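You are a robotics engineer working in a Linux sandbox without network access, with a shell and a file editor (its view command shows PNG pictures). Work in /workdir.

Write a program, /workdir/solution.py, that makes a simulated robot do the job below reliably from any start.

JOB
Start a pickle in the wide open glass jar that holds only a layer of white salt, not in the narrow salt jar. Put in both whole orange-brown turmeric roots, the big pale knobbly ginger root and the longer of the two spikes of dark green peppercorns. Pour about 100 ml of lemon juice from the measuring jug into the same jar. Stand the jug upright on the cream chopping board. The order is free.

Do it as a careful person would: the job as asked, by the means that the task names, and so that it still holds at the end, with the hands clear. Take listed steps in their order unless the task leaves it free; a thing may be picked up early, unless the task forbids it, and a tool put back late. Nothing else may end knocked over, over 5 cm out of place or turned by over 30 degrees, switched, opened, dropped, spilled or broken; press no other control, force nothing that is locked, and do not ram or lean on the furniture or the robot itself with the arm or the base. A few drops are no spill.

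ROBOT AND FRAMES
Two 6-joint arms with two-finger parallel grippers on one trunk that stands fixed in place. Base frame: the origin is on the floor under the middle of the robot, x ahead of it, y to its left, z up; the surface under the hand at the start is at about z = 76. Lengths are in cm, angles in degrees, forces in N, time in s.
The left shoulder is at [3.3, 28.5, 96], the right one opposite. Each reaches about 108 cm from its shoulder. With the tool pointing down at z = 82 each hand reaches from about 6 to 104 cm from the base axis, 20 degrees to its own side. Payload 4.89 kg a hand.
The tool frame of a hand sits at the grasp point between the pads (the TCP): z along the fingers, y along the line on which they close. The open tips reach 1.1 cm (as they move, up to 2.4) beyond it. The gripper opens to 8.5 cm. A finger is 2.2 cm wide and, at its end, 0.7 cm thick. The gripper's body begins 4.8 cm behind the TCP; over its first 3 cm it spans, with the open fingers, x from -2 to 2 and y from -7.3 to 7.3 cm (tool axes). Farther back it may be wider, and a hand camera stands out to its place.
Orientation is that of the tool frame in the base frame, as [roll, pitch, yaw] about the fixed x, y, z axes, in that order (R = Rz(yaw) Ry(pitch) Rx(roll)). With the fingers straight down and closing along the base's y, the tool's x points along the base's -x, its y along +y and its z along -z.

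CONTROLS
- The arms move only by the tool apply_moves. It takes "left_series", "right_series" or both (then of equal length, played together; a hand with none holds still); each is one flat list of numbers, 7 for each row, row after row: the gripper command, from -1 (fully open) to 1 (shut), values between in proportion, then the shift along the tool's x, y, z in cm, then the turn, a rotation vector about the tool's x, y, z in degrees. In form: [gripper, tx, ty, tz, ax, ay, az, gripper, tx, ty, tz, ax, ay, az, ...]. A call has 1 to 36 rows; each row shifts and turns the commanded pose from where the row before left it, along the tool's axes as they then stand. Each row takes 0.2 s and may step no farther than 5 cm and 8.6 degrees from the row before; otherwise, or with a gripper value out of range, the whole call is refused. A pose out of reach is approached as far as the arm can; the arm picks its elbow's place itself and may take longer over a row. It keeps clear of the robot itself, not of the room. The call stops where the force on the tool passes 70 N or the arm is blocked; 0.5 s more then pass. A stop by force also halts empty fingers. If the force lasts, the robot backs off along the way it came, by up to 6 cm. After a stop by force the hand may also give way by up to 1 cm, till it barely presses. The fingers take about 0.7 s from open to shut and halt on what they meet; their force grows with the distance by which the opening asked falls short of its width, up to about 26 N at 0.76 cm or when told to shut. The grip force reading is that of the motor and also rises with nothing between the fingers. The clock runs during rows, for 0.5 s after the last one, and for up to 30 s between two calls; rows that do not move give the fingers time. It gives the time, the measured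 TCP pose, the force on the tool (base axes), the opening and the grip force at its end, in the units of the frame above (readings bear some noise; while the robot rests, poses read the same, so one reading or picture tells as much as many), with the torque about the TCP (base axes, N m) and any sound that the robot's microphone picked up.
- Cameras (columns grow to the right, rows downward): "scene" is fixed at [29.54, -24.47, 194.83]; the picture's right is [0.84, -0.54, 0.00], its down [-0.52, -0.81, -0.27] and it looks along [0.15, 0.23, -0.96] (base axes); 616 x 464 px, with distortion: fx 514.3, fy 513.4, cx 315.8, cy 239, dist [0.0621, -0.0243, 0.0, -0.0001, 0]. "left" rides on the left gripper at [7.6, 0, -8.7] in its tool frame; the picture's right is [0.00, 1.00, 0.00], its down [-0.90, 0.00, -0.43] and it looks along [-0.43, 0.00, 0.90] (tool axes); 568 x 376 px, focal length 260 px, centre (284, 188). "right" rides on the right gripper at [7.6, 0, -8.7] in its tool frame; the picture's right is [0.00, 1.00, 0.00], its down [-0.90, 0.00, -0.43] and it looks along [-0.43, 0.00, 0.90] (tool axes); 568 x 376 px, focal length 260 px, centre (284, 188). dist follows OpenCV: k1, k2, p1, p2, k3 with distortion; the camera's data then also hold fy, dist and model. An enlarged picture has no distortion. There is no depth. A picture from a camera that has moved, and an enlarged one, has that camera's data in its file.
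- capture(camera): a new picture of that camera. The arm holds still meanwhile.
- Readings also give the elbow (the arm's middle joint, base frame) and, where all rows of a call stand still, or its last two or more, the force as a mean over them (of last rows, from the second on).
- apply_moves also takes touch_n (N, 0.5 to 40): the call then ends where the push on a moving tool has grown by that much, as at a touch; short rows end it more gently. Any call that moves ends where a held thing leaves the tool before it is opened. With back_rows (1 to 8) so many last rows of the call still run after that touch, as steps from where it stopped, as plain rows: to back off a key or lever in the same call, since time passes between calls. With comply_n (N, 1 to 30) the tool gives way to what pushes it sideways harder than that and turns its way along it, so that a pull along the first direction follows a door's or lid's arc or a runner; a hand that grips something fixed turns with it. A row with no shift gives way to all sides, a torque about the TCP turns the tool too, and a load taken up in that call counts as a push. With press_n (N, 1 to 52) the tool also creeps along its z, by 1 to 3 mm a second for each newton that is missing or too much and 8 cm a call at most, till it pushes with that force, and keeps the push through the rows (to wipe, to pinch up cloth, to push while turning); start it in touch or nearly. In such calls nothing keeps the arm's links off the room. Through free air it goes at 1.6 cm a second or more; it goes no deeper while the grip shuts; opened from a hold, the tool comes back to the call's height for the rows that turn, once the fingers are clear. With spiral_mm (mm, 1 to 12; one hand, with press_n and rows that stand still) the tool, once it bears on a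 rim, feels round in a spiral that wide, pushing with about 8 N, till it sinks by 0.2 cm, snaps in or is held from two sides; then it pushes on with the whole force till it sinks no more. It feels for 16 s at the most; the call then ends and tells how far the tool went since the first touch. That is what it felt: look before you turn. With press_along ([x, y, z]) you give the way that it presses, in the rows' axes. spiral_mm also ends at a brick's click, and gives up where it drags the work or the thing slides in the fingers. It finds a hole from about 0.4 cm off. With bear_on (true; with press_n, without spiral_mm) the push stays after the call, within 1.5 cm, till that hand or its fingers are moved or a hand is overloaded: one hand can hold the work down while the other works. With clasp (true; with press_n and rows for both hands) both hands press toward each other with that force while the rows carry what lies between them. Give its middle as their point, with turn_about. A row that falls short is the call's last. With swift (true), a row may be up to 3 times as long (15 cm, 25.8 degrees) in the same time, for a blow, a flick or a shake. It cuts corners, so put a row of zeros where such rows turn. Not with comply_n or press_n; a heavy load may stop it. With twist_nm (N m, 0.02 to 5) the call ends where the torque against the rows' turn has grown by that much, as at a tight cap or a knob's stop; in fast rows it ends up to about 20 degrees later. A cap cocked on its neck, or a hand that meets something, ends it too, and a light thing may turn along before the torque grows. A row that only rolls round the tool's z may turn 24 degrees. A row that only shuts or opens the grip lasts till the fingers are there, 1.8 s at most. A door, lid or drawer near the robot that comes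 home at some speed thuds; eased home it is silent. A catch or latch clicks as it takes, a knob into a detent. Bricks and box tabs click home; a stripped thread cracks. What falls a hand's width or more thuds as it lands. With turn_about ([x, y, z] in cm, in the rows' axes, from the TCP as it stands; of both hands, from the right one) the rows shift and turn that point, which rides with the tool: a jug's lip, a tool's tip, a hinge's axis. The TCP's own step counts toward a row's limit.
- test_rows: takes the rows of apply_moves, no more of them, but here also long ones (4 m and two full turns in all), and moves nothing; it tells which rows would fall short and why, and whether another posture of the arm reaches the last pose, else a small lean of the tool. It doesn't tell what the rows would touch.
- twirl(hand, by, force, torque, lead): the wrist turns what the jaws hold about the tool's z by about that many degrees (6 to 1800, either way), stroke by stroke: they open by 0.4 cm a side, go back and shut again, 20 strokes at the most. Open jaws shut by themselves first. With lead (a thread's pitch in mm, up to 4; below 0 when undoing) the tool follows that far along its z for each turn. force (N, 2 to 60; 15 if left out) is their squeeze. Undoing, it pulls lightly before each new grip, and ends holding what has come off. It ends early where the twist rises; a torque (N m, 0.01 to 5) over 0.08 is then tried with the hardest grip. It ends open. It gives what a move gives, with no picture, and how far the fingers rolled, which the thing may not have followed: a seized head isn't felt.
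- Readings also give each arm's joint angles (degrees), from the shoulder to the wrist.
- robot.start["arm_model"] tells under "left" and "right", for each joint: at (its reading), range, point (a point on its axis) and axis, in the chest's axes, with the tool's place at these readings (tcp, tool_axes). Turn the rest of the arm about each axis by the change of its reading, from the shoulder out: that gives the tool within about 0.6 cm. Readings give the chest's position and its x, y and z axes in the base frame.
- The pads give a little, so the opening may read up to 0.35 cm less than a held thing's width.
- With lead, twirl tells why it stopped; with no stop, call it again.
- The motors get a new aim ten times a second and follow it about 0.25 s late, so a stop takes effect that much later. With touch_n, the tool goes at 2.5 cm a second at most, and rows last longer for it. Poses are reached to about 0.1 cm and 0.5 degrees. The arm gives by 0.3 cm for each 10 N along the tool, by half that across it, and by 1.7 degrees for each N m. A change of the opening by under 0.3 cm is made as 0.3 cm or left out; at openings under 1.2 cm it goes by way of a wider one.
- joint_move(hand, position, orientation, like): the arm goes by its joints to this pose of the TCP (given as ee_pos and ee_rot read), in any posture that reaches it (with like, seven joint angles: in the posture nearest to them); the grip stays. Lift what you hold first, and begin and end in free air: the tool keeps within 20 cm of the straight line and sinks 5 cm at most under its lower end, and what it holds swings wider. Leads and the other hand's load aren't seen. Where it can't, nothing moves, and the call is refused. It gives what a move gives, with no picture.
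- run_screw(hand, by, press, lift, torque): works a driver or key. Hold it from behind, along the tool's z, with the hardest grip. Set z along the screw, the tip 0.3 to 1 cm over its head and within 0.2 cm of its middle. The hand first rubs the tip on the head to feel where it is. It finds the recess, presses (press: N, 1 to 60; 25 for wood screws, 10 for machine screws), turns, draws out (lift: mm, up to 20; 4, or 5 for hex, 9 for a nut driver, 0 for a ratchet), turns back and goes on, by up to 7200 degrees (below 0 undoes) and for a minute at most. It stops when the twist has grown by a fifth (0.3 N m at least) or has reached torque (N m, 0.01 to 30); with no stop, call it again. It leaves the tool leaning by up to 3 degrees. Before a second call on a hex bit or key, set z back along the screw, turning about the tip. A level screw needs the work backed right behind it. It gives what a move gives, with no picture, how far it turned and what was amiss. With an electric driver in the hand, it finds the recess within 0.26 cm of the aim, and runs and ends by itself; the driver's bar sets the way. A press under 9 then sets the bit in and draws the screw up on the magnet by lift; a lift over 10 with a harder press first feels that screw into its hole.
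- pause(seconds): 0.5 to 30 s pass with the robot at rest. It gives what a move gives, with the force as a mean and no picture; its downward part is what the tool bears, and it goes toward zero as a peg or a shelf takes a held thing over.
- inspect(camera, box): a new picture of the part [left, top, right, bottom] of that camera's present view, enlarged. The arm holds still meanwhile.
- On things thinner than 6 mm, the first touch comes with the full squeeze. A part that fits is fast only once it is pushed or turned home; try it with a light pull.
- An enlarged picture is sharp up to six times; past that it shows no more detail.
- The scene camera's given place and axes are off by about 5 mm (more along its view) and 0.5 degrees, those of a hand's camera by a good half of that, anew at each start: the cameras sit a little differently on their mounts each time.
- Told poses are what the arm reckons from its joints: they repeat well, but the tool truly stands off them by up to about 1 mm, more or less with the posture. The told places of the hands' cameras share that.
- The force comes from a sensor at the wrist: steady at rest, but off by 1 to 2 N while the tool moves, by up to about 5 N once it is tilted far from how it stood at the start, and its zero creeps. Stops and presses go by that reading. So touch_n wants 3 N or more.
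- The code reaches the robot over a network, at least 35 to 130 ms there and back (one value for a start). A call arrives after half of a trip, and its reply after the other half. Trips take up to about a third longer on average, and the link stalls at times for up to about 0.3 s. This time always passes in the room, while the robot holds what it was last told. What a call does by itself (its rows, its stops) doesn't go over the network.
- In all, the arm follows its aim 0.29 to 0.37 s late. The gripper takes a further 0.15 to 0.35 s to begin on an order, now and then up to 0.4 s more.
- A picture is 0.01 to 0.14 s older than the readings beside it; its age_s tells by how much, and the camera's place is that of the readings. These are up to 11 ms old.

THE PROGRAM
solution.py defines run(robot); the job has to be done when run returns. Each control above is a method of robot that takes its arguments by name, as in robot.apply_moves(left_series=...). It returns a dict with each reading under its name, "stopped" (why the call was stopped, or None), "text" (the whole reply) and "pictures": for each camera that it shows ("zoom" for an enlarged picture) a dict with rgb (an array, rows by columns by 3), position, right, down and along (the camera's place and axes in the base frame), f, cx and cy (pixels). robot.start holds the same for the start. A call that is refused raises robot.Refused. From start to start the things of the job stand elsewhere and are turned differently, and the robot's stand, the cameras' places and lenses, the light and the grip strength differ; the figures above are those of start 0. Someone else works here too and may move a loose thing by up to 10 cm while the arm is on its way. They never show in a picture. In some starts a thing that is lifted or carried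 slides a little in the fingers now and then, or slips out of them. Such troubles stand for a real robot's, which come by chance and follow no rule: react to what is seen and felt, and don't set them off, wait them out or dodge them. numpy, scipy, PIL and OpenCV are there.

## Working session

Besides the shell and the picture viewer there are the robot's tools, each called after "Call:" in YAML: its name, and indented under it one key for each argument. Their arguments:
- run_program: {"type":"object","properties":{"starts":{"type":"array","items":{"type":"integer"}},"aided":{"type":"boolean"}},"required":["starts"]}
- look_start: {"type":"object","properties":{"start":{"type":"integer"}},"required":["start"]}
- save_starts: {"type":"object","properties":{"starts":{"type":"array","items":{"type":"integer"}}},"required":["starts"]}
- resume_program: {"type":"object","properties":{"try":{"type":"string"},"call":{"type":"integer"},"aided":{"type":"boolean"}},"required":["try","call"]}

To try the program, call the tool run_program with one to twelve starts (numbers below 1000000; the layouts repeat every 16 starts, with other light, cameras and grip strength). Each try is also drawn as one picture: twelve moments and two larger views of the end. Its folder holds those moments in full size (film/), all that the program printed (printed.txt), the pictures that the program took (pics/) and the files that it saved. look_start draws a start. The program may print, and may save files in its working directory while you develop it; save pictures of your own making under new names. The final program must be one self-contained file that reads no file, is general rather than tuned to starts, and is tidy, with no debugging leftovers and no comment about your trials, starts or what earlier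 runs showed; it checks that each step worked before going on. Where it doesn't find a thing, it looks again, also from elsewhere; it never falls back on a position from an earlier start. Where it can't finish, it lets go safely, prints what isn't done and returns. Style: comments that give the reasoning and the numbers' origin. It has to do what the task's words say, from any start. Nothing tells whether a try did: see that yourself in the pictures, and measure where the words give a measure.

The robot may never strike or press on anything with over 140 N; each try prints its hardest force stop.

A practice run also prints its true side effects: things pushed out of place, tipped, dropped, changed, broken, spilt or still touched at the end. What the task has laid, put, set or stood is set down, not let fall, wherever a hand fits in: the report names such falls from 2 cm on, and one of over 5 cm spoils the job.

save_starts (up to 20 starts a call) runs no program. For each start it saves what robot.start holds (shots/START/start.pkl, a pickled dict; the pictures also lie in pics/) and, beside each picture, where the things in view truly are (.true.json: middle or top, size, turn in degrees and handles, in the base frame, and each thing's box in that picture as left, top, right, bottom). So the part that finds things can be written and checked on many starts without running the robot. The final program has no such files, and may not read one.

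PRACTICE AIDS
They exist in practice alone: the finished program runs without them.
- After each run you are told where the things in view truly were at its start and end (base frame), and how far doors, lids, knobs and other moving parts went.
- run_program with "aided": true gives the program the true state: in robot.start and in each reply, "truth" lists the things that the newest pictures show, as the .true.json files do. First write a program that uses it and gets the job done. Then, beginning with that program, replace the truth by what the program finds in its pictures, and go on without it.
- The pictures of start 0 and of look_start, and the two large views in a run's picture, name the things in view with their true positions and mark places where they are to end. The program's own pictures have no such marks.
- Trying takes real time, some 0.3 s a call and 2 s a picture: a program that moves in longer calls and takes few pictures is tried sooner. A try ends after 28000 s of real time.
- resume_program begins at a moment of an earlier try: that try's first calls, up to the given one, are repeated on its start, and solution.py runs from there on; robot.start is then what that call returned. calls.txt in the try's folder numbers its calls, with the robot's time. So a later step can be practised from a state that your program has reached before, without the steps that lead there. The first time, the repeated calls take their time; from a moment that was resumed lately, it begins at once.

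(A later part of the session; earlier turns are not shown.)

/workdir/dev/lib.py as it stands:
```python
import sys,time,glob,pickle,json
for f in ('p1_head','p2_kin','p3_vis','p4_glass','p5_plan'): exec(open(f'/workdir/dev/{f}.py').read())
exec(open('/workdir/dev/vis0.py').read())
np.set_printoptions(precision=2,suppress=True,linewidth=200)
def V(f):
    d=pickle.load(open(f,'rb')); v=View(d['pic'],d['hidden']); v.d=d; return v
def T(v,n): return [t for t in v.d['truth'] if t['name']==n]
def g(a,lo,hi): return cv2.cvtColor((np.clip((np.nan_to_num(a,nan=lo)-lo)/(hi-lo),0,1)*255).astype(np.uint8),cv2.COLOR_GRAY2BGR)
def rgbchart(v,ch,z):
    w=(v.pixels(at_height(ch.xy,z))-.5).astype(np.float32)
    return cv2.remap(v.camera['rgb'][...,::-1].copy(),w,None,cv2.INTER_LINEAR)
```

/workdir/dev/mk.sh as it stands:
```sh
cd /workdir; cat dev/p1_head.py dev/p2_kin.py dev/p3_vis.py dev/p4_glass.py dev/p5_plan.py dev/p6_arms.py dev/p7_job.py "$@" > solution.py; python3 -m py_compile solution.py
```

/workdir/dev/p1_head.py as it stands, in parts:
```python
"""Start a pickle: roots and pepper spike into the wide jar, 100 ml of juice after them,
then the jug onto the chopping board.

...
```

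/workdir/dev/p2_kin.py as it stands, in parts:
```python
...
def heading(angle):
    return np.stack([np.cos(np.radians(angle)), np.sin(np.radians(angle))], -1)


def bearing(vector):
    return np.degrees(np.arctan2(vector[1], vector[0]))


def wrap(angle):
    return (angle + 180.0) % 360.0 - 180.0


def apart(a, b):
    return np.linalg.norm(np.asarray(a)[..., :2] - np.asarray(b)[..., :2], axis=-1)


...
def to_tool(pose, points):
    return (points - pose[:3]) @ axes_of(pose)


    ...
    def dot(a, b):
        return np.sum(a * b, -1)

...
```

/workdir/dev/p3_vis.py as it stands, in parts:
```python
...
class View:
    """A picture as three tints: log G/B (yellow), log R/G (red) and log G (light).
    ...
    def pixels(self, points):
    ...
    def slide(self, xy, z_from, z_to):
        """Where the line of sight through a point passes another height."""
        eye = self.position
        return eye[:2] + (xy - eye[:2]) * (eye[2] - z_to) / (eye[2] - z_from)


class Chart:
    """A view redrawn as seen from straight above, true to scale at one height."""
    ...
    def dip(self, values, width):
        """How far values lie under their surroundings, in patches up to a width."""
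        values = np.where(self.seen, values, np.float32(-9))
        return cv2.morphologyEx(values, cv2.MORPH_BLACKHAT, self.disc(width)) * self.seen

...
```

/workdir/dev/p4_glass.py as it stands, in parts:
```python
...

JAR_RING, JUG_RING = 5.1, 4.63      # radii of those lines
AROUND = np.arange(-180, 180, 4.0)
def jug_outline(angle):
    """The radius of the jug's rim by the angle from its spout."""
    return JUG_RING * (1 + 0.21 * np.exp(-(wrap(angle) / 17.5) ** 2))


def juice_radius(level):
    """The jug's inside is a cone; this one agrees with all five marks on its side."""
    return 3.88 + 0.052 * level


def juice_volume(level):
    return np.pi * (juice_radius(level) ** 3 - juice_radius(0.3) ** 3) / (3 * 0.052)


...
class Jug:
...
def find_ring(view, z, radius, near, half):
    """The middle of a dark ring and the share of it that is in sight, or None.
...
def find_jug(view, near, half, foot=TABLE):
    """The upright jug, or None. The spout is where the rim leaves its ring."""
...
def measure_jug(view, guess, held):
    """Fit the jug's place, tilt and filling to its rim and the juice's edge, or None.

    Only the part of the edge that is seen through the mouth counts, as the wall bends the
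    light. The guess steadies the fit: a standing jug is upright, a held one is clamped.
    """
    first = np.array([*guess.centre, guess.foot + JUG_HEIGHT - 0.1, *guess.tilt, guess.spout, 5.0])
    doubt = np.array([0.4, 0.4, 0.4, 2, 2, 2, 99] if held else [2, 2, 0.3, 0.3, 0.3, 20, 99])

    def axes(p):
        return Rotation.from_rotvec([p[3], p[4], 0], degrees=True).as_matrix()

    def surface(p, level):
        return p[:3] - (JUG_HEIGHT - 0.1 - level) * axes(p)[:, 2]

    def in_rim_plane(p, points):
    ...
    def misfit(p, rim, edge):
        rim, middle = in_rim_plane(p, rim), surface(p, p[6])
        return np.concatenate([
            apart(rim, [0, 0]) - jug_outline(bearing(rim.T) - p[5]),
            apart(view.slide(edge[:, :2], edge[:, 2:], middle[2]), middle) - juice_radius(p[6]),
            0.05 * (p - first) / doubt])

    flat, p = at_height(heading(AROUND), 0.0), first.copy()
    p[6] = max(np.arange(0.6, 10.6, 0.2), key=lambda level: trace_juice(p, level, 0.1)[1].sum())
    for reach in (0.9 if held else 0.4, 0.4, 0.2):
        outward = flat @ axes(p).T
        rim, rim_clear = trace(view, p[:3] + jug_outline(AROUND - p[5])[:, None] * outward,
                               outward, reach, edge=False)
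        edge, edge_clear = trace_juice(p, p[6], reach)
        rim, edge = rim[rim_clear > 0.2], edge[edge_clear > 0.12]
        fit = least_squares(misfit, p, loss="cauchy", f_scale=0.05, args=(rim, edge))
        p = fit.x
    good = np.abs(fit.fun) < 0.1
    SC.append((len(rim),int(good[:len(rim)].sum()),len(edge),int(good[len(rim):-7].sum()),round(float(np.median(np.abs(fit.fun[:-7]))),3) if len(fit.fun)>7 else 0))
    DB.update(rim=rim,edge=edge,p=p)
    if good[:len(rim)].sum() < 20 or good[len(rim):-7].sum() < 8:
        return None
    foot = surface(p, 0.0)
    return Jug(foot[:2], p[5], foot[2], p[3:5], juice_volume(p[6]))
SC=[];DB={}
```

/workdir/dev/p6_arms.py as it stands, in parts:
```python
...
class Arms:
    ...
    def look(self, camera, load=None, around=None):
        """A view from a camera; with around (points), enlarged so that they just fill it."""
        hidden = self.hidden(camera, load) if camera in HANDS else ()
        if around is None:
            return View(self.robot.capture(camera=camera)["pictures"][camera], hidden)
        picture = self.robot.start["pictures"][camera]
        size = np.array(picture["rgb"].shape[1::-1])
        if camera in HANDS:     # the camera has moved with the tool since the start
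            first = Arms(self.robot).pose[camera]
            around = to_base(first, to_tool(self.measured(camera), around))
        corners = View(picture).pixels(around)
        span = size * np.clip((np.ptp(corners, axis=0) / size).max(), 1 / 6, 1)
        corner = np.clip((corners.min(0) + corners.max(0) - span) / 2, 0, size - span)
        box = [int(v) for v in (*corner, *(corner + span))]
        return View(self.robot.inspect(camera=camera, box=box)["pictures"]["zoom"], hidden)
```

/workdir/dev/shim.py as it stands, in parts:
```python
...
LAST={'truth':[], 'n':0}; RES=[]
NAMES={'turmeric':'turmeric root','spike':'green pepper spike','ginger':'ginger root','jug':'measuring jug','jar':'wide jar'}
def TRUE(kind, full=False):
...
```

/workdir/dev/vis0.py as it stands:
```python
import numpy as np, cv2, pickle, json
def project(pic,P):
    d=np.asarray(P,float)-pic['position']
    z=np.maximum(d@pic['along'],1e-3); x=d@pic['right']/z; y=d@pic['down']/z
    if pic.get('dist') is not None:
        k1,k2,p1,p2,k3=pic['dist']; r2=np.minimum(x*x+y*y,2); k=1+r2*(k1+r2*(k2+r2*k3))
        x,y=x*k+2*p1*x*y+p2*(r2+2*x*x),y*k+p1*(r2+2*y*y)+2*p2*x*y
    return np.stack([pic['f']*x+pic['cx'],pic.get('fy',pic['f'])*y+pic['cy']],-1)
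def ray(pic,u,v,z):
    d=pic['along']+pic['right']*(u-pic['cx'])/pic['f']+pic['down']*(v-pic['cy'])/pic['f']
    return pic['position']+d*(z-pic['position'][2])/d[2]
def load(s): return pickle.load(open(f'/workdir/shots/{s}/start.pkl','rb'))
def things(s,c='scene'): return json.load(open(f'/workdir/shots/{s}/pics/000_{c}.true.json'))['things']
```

View /workdir/v/a.png

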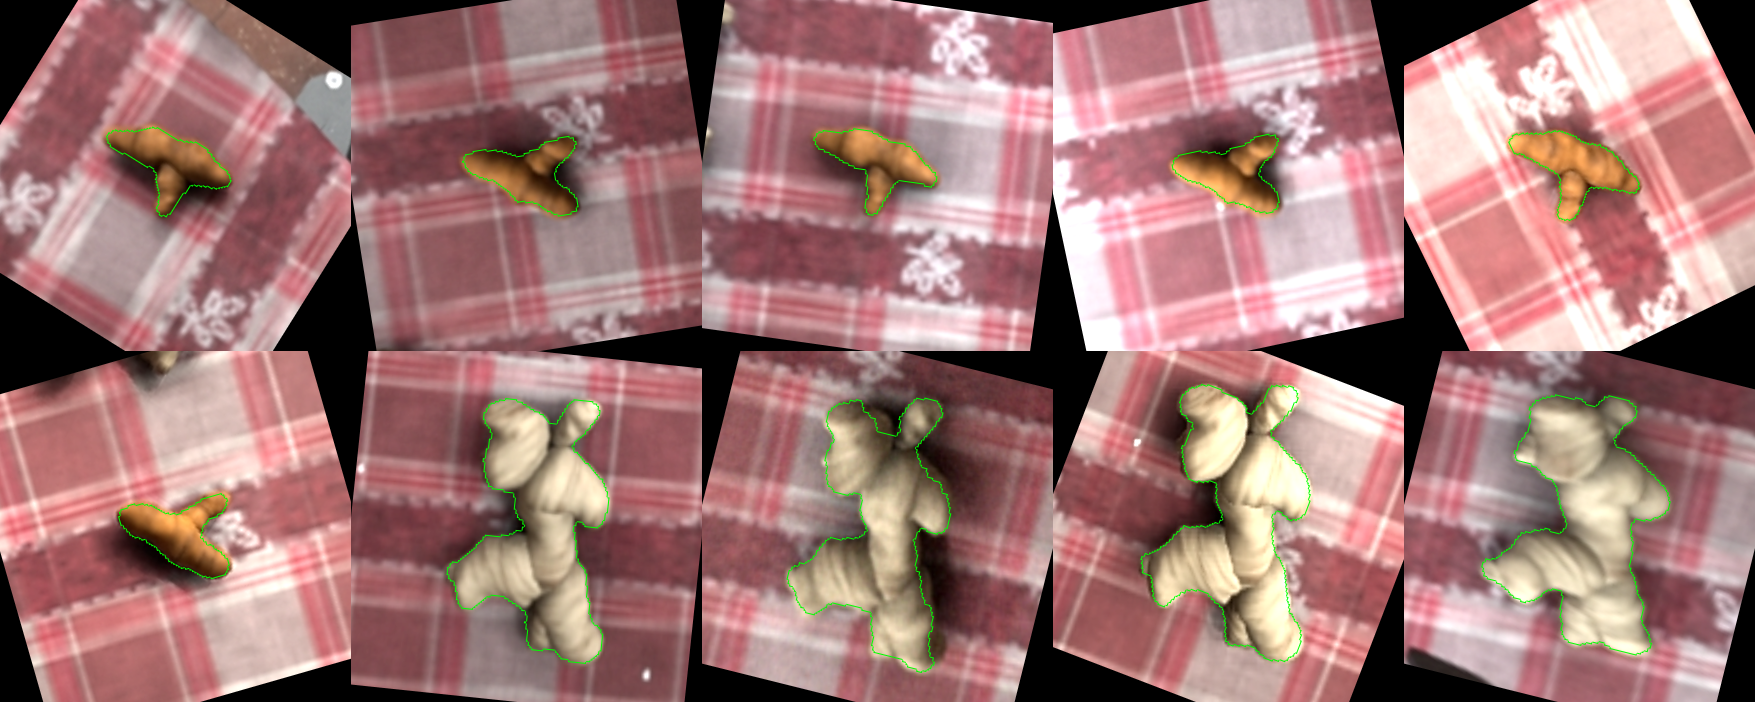

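```bash
cd /workdir; cat > dev/inhand.py <<'E'
exec(open('/workdir/dev/lib.py').read())
for r in sys.argv[1:]:
    print(r)
    for f in sorted(glob.glob(r+'/v*.pkl')):
        d=pickle.load(open(f,'rb'))
        if d['pose'] is None: continue
        for t in d['truth']:
            if 'centre' in t and any(k in t['name'] for k in ('root','spike','jug')):
                q=to_tool(d['pose'],np.array(t['centre']))
                if np.linalg.norm(q)<8.5 and abs(q[2])<6: print('  ',f.split('/')[-1][:14],round(d['time']),t['name'],q,t['tilt'],round(wrap(t['yaw']-d['pose'][5])), to_tool(d['pose'],np.array(t['handles'][0])) if 'handles' in t else '')
E
python3 dev/inhand.py runs/009_start0 runs/011_start1 runs/011_start2
```

```text
runs/009_start0
   v004_take-run. 26 turmeric root [0.84 0.38 1.79] 1 137 
   v005_look_for_ 30 turmeric root [0.79 0.35 1.77] 1 137 
   v006_lower_int 34 turmeric root [0.82 0.38 1.81] 1 137 
   v010_take-run. 52 turmeric root [-0.38 -0.34  1.78] 6 78 
   v011_look_for_ 56 turmeric root [-0.43 -0.32  1.83] 6 78 
   v012_lower_int 62 turmeric root [-0.35 -0.38  1.88] 6 78 
   v019_take-run. 92 ginger root [-4.16 -0.25  1.03] 4 5 
   v020_look_for_ 99 ginger root [-4.28 -0.19  1.21] 6 5 
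   v021_lower_int 107 ginger root [-4.26 -0.19  1.27] 75 20 
   v026_own-POUR. 137 measuring jug [-0.03 -4.94  4.71] 0 90 [-0.01  1.36  4.12]
   v027_own-POUR. 137 measuring jug [-0.03 -4.94  4.71] 0 90 [-0.01  1.36  4.12]
   v028_look_for_ 137 measuring jug [-0.03 -4.94  4.71] 0 90 [-0.01  1.36  4.12]
   v029_POUR-jug_ 141 measuring jug [-0.01 -4.88  4.7 ] 40 90 [0.  1.4 4.2]
   v030_own-POUR. 150 measuring jug [ 0.02 -4.88  4.69] 0 90 [0.02 1.42 4.2 ]
   v031_own-POUR. 150 measuring jug [ 0.02 -4.88  4.69] 0 90 [0.02 1.42 4.2 ]
   v032_jug_steps 155 measuring jug [-0.01 -4.67  5.26] 4 90 [-0.    1.53  4.17]
runs/011_start1
   v004_take-run. 21 turmeric root [0.18 0.57 2.44] 31 111 
   v005_look_for_ 25 turmeric root [0.18 0.55 2.51] 31 111 
   v006_lower_int 30 turmeric root [0.16 0.62 2.44] 31 111 
   v016_take-run. 80 green pepper spike [-1.55 -0.58  2.05] 0 -151 
   v017_look_for_ 84 green pepper spike [-1.54 -0.48  2.14] 16 -151 
   v018_lower_int 90 green pepper spike [-1.53 -0.52  2.17] 48 -147 
   v029_jug_steps 153 measuring jug [ 0.09 -4.95  4.93] 0 90 [0.12 1.31 4.35]
   v030_jug_steps 156 measuring jug [ 0.06 -4.89  4.95] 0 90 [0.11 1.38 4.39]
   v031_own-POUR. 161 measuring jug [ 0.01 -4.7   5.44] 4 91 [0.13 1.49 4.37]
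   v032_zoom.pkl 161 measuring jug [ 0.01 -4.7   5.44] 4 91 [0.13 1.49 4.37]
   v033_POUR-jug_ 165 measuring jug [ 0.06 -4.72  5.44] 42 92 [0.11 1.57 4.38]
   v034_own-POUR. 174 measuring jug [ 0.01 -4.7   5.38] 5 91 [0.14 1.49 4.41]
   v035_zoom.pkl 174 measuring jug [ 0.01 -4.7   5.38] 5 91 [0.14 1.49 4.41]
runs/011_start2
   v004_take-run. 20 turmeric root [-0.3   0.16  1.68] 11 -67 
   v005_look_for_ 25 turmeric root [-0.35  0.09  1.72] 11 -67 
   v006_lower_int 29 turmeric root [-0.34  0.11  1.69] 11 -67 
   v016_take-run. 87 green pepper spike [-2.29 -0.62  2.15] 3 -152 
   v017_look_for_ 90 green pepper spike [-2.26 -0.57  2.2 ] 6 -152 
   v018_lower_int 97 green pepper spike [-2.2  -0.63  2.26] 62 -135 
   v022_take-run. 130 ginger root [-4.68 -0.33  1.04] 0 4 
   v023_look_for_ 135 ginger root [-4.77 -0.28  1.17] 4 4 
   v024_lower_int 142 ginger root [-4.8  -0.29  1.25] 73 15 
   v029_jug_steps 166 measuring jug [ 0.09 -5.01  4.86] 1 90 [0.09 1.29 4.38]
   v030_jug_steps 169 measuring jug [ 0.03 -4.95  4.81] 1 90 [0.03 1.35 4.33]
   v031_own-POUR. 178 measuring jug [ 0.02 -4.88  5.15] 1 90 [0.03 1.42 4.34]
   v032_zoom.pkl 178 measuring jug [ 0.02 -4.88  5.15] 1 90 [0.03 1.42 4.34]
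   v033_POUR-jug_ 182 measuring jug [ 0.01 -4.87  5.16] 41 90 [-0.    1.38  4.38]
   v034_own-POUR. 192 measuring jug [ 0.02 -4.88  5.16] 2 90 [-0.    1.42  4.37]
   v035_zoom.pkl 192 measuring jug [ 0.02 -4.88  5.16] 2 90 [-0.    1.42  4.37]
   v036_jug_steps 199 measuring jug [-0.07 -4.72  5.4 ] 4 90 [0.   1.56 4.41]
```

```bash
cd /workdir; cat > dev/t.py <<'E'
exec(open('/workdir/dev/lib.py').read())
from collections import defaultdict
c=defaultdict(set)
def add(T):
    b=[t for t in T if t['name']=='chopping board']
    for t in T:
        if any(k in t['name'] for k in ('turmeric','ginger','spike','wide jar','jug','peppercorn')): continue
        p=t.get('centre',t.get('top')); c[(t['name'],tuple(t['size']))].add(tuple(np.round(p).astype(int).tolist()))
for s in range(56):
    for cam in ('scene','left','right'): add(things(s,cam))
for f in glob.glob('runs/0*/v*.pkl'): add(pickle.load(open(f,'rb'))['truth'])
for k in sorted(c): print(k,sorted(c[k])[:9])
ims=[]
for s in (0,1,2,3,4,5,8,9,10,11,12,13):
    v=View(load(s)['pictures']['scene']); ch=Chart(v,77,np.array([70,-12.]),56,.25); im=rgbchart(v,ch,77.)[::-1,::-1].copy(); cv2.putText(im,str(s),(5,20),0,.7,(0,255,0),2); ims.append(im)
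cv2.imwrite('v/a.png',np.vstack([np.hstack(ims[i:i+4]) for i in (0,4,8)]))
E
python3 dev/t.py
```

```text
Traceback (most recent call last):
  File "/workdir/dev/t.py", line 11, in <module>
    for f in glob.glob('runs/0*/v*.pkl'): add(pickle.load(open(f,'rb'))['truth'])
                                          ~~~^^^^^^^^^^^^^^^^^^^^^^^^^^^^^^^^^^^^
  File "/workdir/dev/t.py", line 8, in add
    p=t.get('centre',t.get('top')); c[(t['name'],tuple(t['size']))].add(tuple(np.round(p).astype(int).tolist()))
                                                       ~^^^^^^^^
KeyError: 'size'
```

View /workdir/v/a.png

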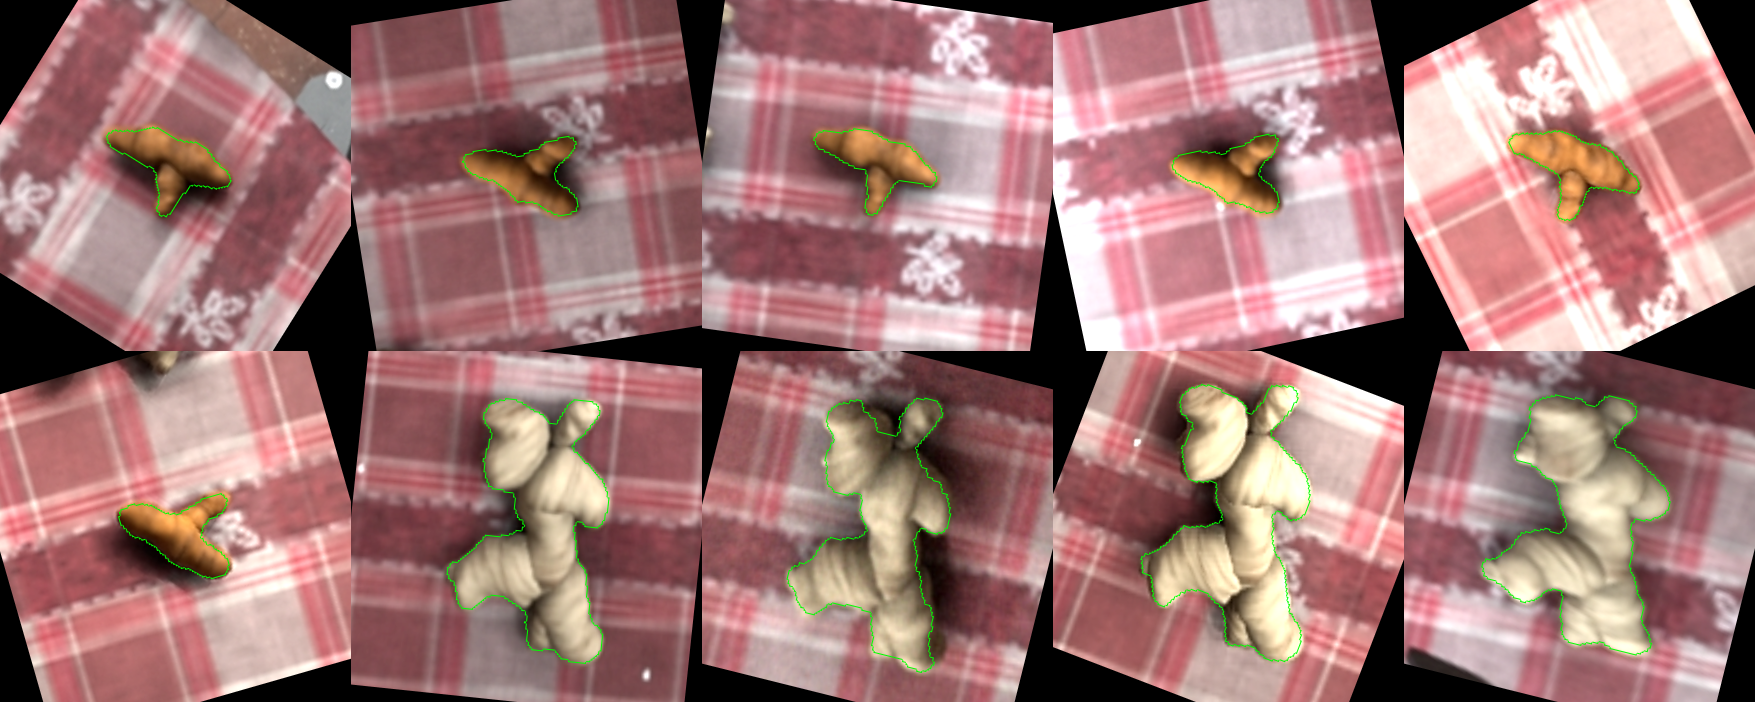

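```bash
cd /workdir; sed -i "s/        p=t.get('centre'/        if 'size' not in t: continue\n        p=t.get('centre'/" dev/t.py; python3 dev/t.py
```

```text
('big pickle jar', (12.8, 12.8, 20.5)) [(75, -58, 86), (85, -68, 86)]
('chopping board', (13.1, 21.3)) [(80, -18, 77), (80, -13, 77), (80, -8, 77), (85, -23, 77), (85, -18, 77), (85, -13, 77), (85, -8, 77), (90, -23, 77), (90, -18, 77)]
('chopping board', (14.7, 27.3, 0.8)) [(81, -13, 76), (91, -23, 76)]
('garlic bulb', (2.5, 2.6, 2.3)) [(97, 8, 77), (98, 18, 77), (99, 12, 77)]
('garlic bulb', (2.6, 2.7, 2.4)) [(95, 12, 77), (100, 15, 77)]
('garlic bulb', (2.7, 2.8, 2.5)) [(95, 15, 77), (105, 5, 77)]
('gold lid', (7.1, 7.0, 1.0)) [(83, 5, 76), (93, -5, 76)]
('lemon', (6.9, 4.8, 4.7)) [(86, 46, 78), (96, 30, 78)]
('lighter', (6.9, 2.1, 1.1)) [(81, 15, 77), (81, 20, 77), (91, 5, 77)]
('orange lid', (7.4, 7.4, 2.4)) [(68, -49, 89), (68, -44, 89), (68, -39, 89), (73, -54, 89), (73, -49, 89), (73, -44, 89), (73, -39, 89), (78, -54, 89), (78, -49, 89)]
('red lid', (11.4, 11.4, 1.9)) [(91, 9, 78), (101, -1, 78)]
('salt jar', (7.6, 7.6, 12.3)) [(84, -40, 82), (94, -50, 82)]
('small pickle jar', (7.0, 7.0, 13.8)) [(68, -49, 83), (68, -44, 83), (68, -39, 83), (73, -54, 83), (73, -49, 83), (73, -39, 83), (78, -54, 83)]
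```

View /workdir/v/a.png

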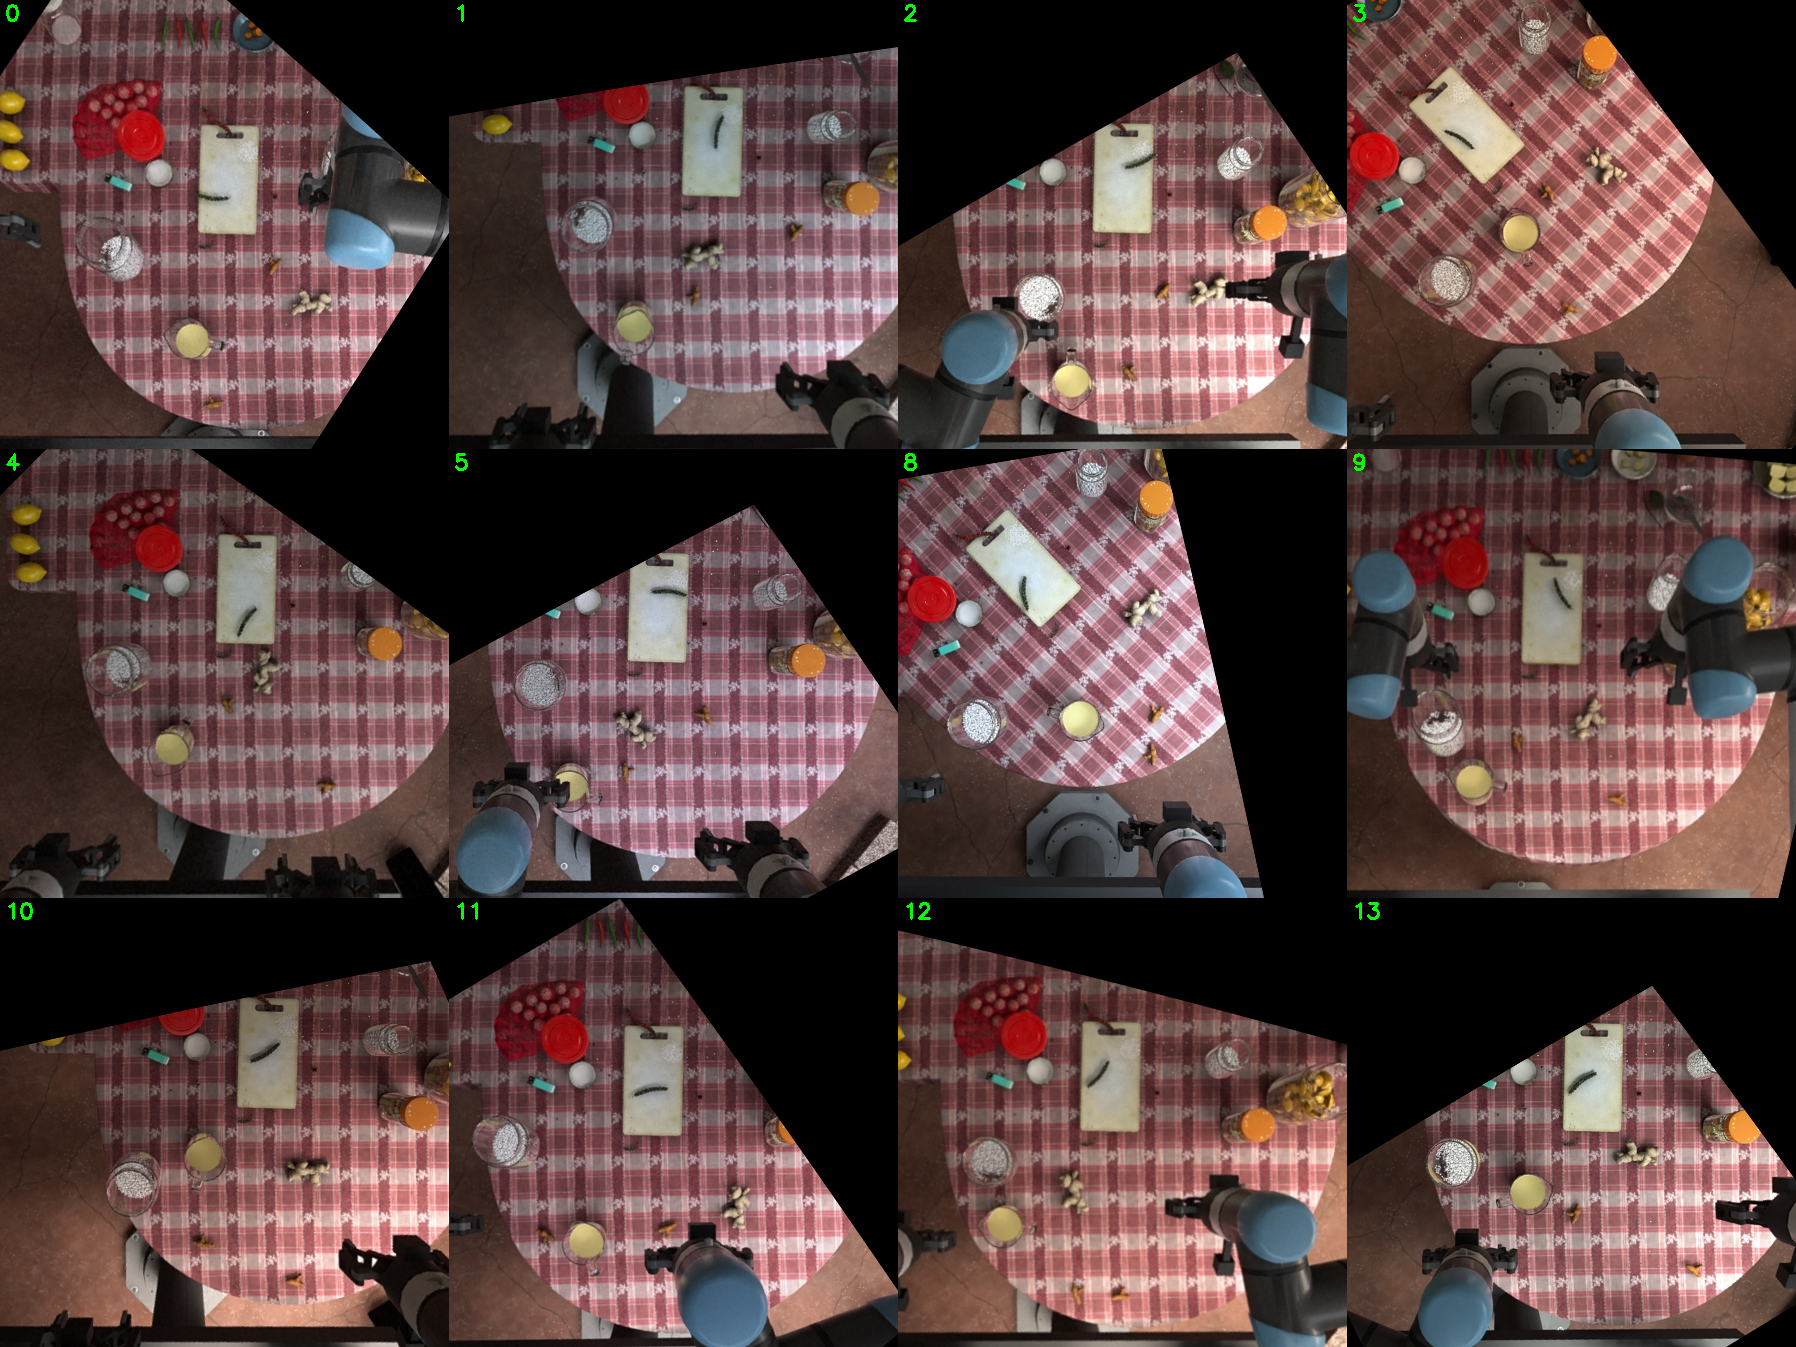

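```bash
cd /workdir; cat > dev/t.py <<'E'
exec(open('/workdir/dev/lib.py').read())
# joint fit per start and hand: camera offset in tool frame, rim radius, juice level and radius, with axis free
for r in ('009_start0','011_start1','011_start2'):
    D=[]
    for f in sorted(glob.glob(f'runs/{r}/v*look_for_jug*')):
        v=V(f); t=T(v,'measuring jug')[0]
        if t['centre'][2]>82: continue
        c=np.array(t['centre'][:2])-1.25*heading(t['yaw'])
        j=measure_jug(v,Jug(find_ring(v,87.5,JUG_RING,c,3),t['yaw']+180.),False)
        rim,edge=DB['rim'],DB['edge']
        # apparent circles at the traced heights
        def circ(P,z,jug=False):
            xy=v.slide(P[:,:2],P[:,2:],z)
            if jug: xy=xy[np.abs(wrap(bearing((xy-c).T)-t['yaw']-180))>45]
            return least_squares(lambda p:apart(xy,p[:2])-p[2],[*c,4.4],loss='cauchy',f_scale=.03).x
        a=circ(rim,87.5,True); b=circ(edge,87.5)
        eye=v.position
        # concentric: b centre = eye + (a-eye)*k, k=(H-87.5)/(H-z)
        k=np.dot(b[:2]-eye[:2],a[:2]-eye[:2])/np.sum((a[:2]-eye[:2])**2)
        side=np.cross(np.append(b[:2]-eye[:2],0),np.append(a[:2]-eye[:2],0))[2]/apart(a,eye)
        z=eye[2]-(eye[2]-87.5)/k
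        print(f[5:30],v.d['camera'],'H',round(eye[2],1),'off',round(apart(a,eye),1),'rim',a-[*c,0],'level',round(z-76,2),'r',round(b[2]/k,2),'model r',round(juice_radius(z-76),2),'ml',round(juice_volume(z-76)),'side',round(side,2))
E
python3 dev/t.py
```

```text
009_start0/v023_look_for_ left H 110.3 off 8.0 rim [-0.27 -0.28  4.63] level 5.52 r 4.09 model r 4.17 ml 266 side -0.02
009_start0/v024_look_for_ left H 105.1 off 9.9 rim [-0.2  -0.25  4.56] level 5.98 r 3.93 model r 4.19 ml 292 side -0.05
009_start0/v025_look_for_ left H 100.1 off 9.9 rim [-0.23 -0.21  4.58] level 24.11 r 11.74 model r 5.13 ml 1534 side 7813.36
011_start1/v026_look_for_ left H 110.3 off 8.0 rim [0.48 0.15 4.75] level 5.73 r 4.21 model r 4.18 ml 278 side 0.01
011_start1/v027_look_for_ right H 105.3 off 9.8 rim [-0.17  0.16  4.55] level 6.3 r 3.98 model r 4.21 ml 310 side 0.06
011_start1/v028_look_for_ right H 100.4 off 9.6 rim [-0.26  0.08  4.47] level 24.36 r 13.01 model r 5.15 ml 1555 side 21626.65
011_start2/v026_look_for_ right H 110.1 off 7.3 rim [-0.23  0.08  4.81] level 5.21 r 4.17 model r 4.15 ml 250 side 0.06
011_start2/v027_look_for_ left H 105.3 off 9.4 rim [0.52 0.2  4.58] level 5.54 r 4.06 model r 4.17 ml 268 side -0.03
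011_start2/v028_look_for_ left H 100.3 off 9.3 rim [0.46 0.28 4.6 ] level 5.52 r 4.03 model r 4.17 ml 267 side -0.06
```

```bash
cd /workdir; python3 - <<'E'
p='dev/p4_glass.py'; s=open(p).read()
s=s.replace("JAR_RING, JUG_RING = 5.1, 4.63","JAR_RING, JUG_RING = 5.1, 4.68")
s=s.replace("""        return np.concatenate([
            apart(rim, [0, 0]) - jug_outline(bearing(rim.T) - p[5]),
            apart(view.slide(edge[:, :2], edge[:, 2:], middle[2]), middle) - juice_radius(p[6]),
            0.05 * (p - first) / doubt])
""","""        off = np.concatenate([
            apart(rim, [0, 0]) - jug_outline(bearing(rim.T) - p[5]),
            apart(view.slide(edge[:, :2], edge[:, 2:], middle[2]), middle) - juice_radius(p[6])])
        return np.concatenate([0.1 * np.arctan(off / 0.1), W * (p - first) / doubt])
""").replace('''fit = least_squares(misfit, p, loss="cauchy", f_scale=0.05, args=(rim, edge))''','fit = least_squares(misfit, p, args=(rim, edge))').replace("good = np.abs(fit.fun) < 0.1","good = np.abs(fit.fun) < 0.08")
s=s.replace("[0.4, 0.4, 0.4, 2, 2, 2, 99] if held else [2, 2, 0.3, 0.3, 0.3, 20, 99]","[0.4, 0.4, 0.4, 2, 2, 2, 99] if held else [2, 2, 0.4, 0.05, 0.05, 20, 99]")
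s+="W=.1\n"
open(p,'w').write(s)
E
cat > dev/t.py <<'E'
exec(open('/workdir/dev/lib.py').read())
ims=[]
def draw(v):
    im=v.camera['rgb'][...,::-1].copy()
    for k,c in (('rim',(0,255,0)),('edge',(255,0,0))):
        for q in v.pixels(DB[k]): cv2.circle(im,(int(q[0]),int(q[1])),2,c,-1)
    ims.append(cv2.resize(im,(568,376)))
for r in ('009_start0','011_start1','011_start2'):
  for f in sorted(glob.glob(f'runs/{r}/v*')):
    d=pickle.load(open(f,'rb'))
    if not any(k in f for k in ('jug','POUR','zoom')) or 'POUR-jug' in f: continue
    v=View(d['pic'],d['hidden'][:5]); v.d=d; t=T(v,'measuring jug')[0]; P=d['pose']; SC.clear()
    if 'look_for_jug' in f:
        c=np.array(t['centre'][:2])-1.25*heading(t['yaw']); j=find_jug(v,c,5,t['foot_top_z'][0])
        print(f[5:30],j and (j.centre-c,round(j.foot-t['foot_top_z'][0],2),round(wrap(j.spout-t['yaw']-180),1),round(j.millilitres)),SC); continue
    sp=P[5]+90*np.sign(wrap(t['yaw']+180-P[5]))
    gs=Jug(P[:2]+6.3*heading(sp),sp,P[2]-10.6)
    j=measure_jug(v,gs,True); F=heading(np.array([sp,sp+90]))
    print(f[5:30],' held',j and (F@(j.centre-gs.centre),round(j.foot-gs.foot,2),F@j.tilt,round(wrap(j.spout-sp),1),round(j.millilitres)),t['tilt'],SC)
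    if r!='009_start0': draw(v)
cv2.imwrite('v/a.png',np.vstack([np.hstack(ims[i:i+4]) for i in (0,4,8)]))
E
python3 dev/t.py | sed 's/np.float64//g; s/array//g'
```

```text
009_start0/v023_look_for_ (([-0.34, -0.33]), (-0.22), (-0.6), 258) [(0.66, 1.0), (76, 72, 55, 55, 0.019)]
009_start0/v024_look_for_ (([-0.32, -0.11]), (-0.1), (0.7), 257) [(0.54, 0.84), (60, 60, 47, 38, 0.038)]
009_start0/v025_look_for_ (([-0.32, -0.1 ]), (-0.06), (0.5), 255) [(0.59, 0.76), (56, 56, 26, 18, 0.037)]
009_start0/v026_own-POUR.  held None 0 [(8, 8, 16, 16, 0.004)]
009_start0/v027_own-POUR.  held (([-0.54,  0.32]), (-0.18), ([-0.17,  1.83]), (0.1), 269) 0 [(22, 21, 15, 15, 0.019)]
009_start0/v028_look_for_  held (([-0.5 ,  0.33]), (-0.18), ([-0.12,  1.63]), (0.1), 267) 0 [(23, 22, 16, 16, 0.016)]
009_start0/v030_own-POUR.  held None 0 [(9, 9, 19, 19, 0.003)]
009_start0/v031_own-POUR.  held (([-0.52,  0.24]), (-0.25), ([-0.47,  1.8 ]), (0.3), 184) 0 [(21, 20, 18, 18, 0.019)]
009_start0/v032_jug_steps  held (([-0.7 ,  0.52]), (-0.5), ([0.48, 2.81]), (1.5), 161) 4 [(32, 31, 18, 17, 0.03)]
009_start0/v033_jug_steps  held None 12 [(3, 2, 3, 2, 0.052)]
011_start1/v026_look_for_ (([0.44, 0.15]), (0.1), (1.7), 276) [(0.54, 1.0), (70, 65, 55, 44, 0.037)]
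011_start1/v027_look_for_ (([0.1 , 0.28]), (-0.4), (2.7), 284) [(0.49, 0.84), (65, 58, 48, 48, 0.038)]
011_start1/v028_look_for_ (([0.09, 0.27]), (-0.37), (3.3), 281) [(0.47, 0.78), (55, 54, 30, 30, 0.036)]
011_start1/v029_jug_steps  held (([-0.22,  0.26]), (-0.47), ([0.01, 0.23]), (1.2), 281) 0 [(30, 30, 17, 17, 0.02)]
011_start1/v030_jug_steps  held (([-0.5 ,  0.15]), (-0.48), ([-0.46,  1.35]), (0.4), 288) 0 [(30, 29, 17, 16, 0.02)]
011_start1/v031_own-POUR.  held (([-0.85, -0.08]), (-0.87), ([-1.5 ,  3.43]), (1.3), 282) 4 [(32, 31, 19, 19, 0.034)]
011_start1/v032_zoom.pkl  held (([-0.98, -0.05]), (-0.78), ([-1.26,  3.99]), (1.3), 280) 4 [(34, 34, 19, 19, 0.02)]
011_start1/v034_own-POUR.  held (([-1.22,  0.03]), (-0.75), ([-0.88,  4.85]), (1.4), 200) 5 [(29, 29, 19, 19, 0.022)]
011_start1/v035_zoom.pkl  held (([-1.15,  0.07]), (-0.75), ([-0.68,  4.7 ]), (1.0), 196) 5 [(32, 32, 19, 19, 0.02)]
011_start2/v026_look_for_ (([-0.38,  0.17]), (0.53), (-104.6), 248) [(0.39, 1.0), (68, 60, 58, 52, 0.036)]
011_start2/v027_look_for_ (([0.42, 0.04]), (-0.26), (0.8), 255) [(0.58, 0.84), (67, 63, 49, 49, 0.021)]
011_start2/v028_look_for_ (([0.4 , 0.08]), (-0.3), (-39.5), 257) [(0.49, 0.8), (43, 33, 31, 30, 0.027)]
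011_start2/v029_jug_steps  held None 1 [(10, 9, 21, 21, 0.015)]
011_start2/v030_jug_steps  held (([-0.27,  0.05]), (-0.41), ([ 0.41, -1.2 ]), (0.2), 251) 1 [(22, 20, 20, 17, 0.026)]
011_start2/v031_own-POUR.  held (([-0.59,  0.15]), (-0.66), ([0.44, 0.91]), (0.1), 257) 1 [(32, 32, 21, 21, 0.018)]
011_start2/v032_zoom.pkl  held (([-0.65,  0.25]), (-0.62), ([0.95, 1.17]), (0.3), 253) 1 [(32, 32, 21, 21, 0.017)]
011_start2/v034_own-POUR.  held (([-0.64,  0.15]), (-0.76), ([0.33, 1.45]), (0.5), 190) 2 [(32, 32, 21, 21, 0.021)]
011_start2/v035_zoom.pkl  held (([-0.65,  0.23]), (-0.66), ([0.81, 1.24]), (0.6), 180) 2 [(32, 32, 21, 20, 0.017)]
011_start2/v036_jug_steps  held (([-1.29,  0.15]), (-0.57), ([1.04, 3.53]), (1.5), 178) 4 [(32, 32, 19, 18, 0.027)]
011_start2/v037_look_for_ (([-0.17,  0.45]), (-0.15), (0.2), 185) [(0.57, 1.0), (83, 79, 43, 41, 0.038)]
```

View /workdir/v/a.png

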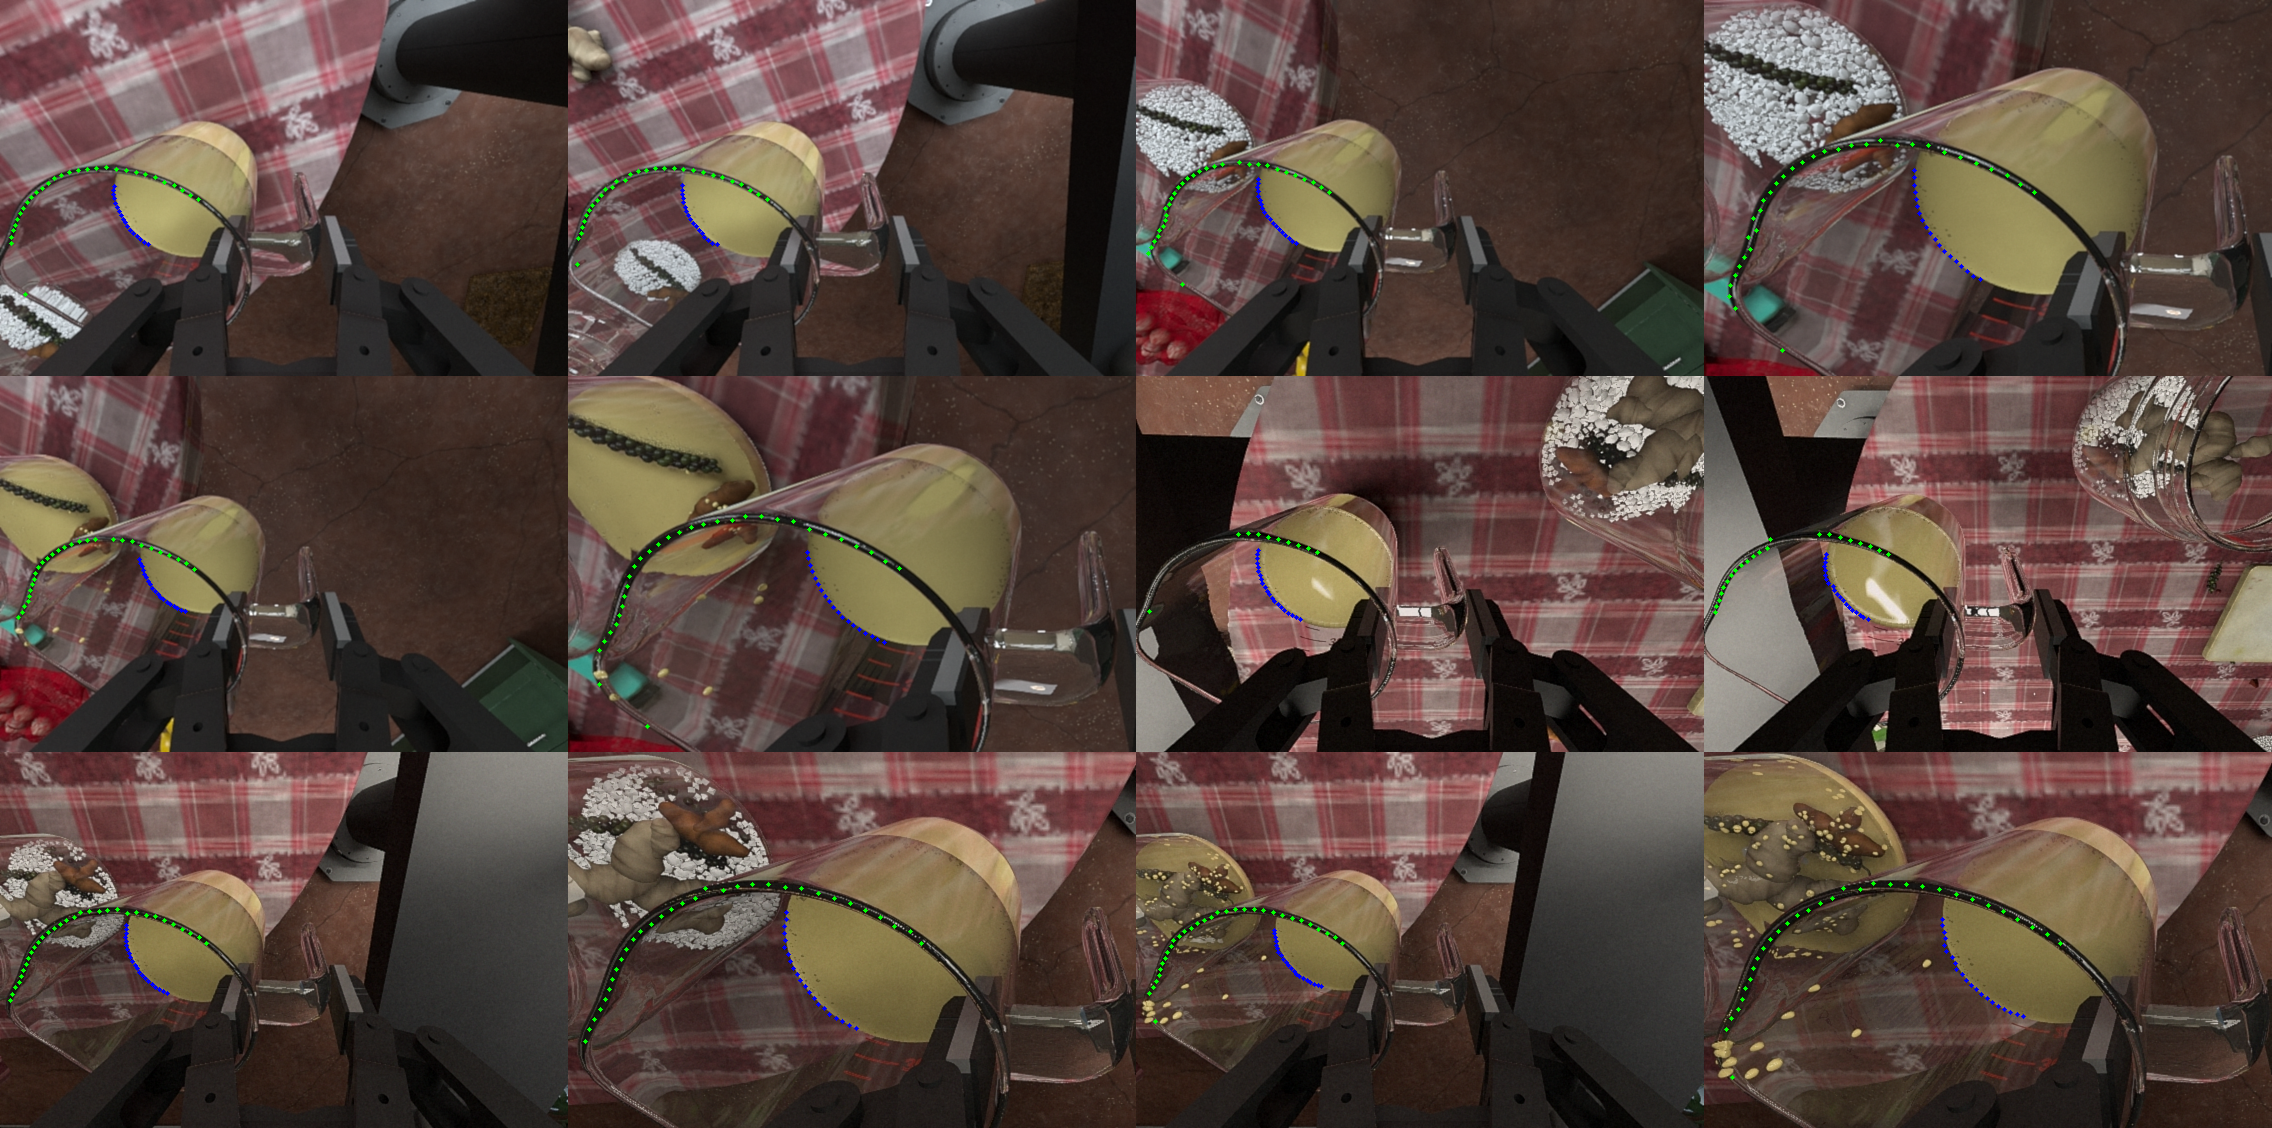

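```bash
cd /workdir; cat > dev/t.py <<'E'
exec(open('/workdir/dev/lib.py').read())
a=[];b=[];c2=[]
for f in ['011_start2/v026','011_start2/v027','011_start2/v028','011_start1/v026','011_start2/v037']:
    v=V(glob.glob(f'runs/{f}*')[0]); t=T(v,'measuring jug')[0]; c=np.array(t['centre'][:2])-1.25*heading(t['yaw']); z=t['foot_top_z'][0]+11.5
    ch=Chart(v,z,c,9,.05); a.append(cv2.convertScaleAbs(rgbchart(v,ch,z),alpha=1.5)); R=ch.red+ch.light
    b.append(g(ch.dip(R,.6),0,1)); c2.append(g(ch.dip(-R,.6),0,1))
cv2.imwrite('v/a.png',np.vstack([np.hstack(a),np.hstack(b),np.hstack(c2)]))
E
python3 dev/t.py
```

```text
(no output)
```

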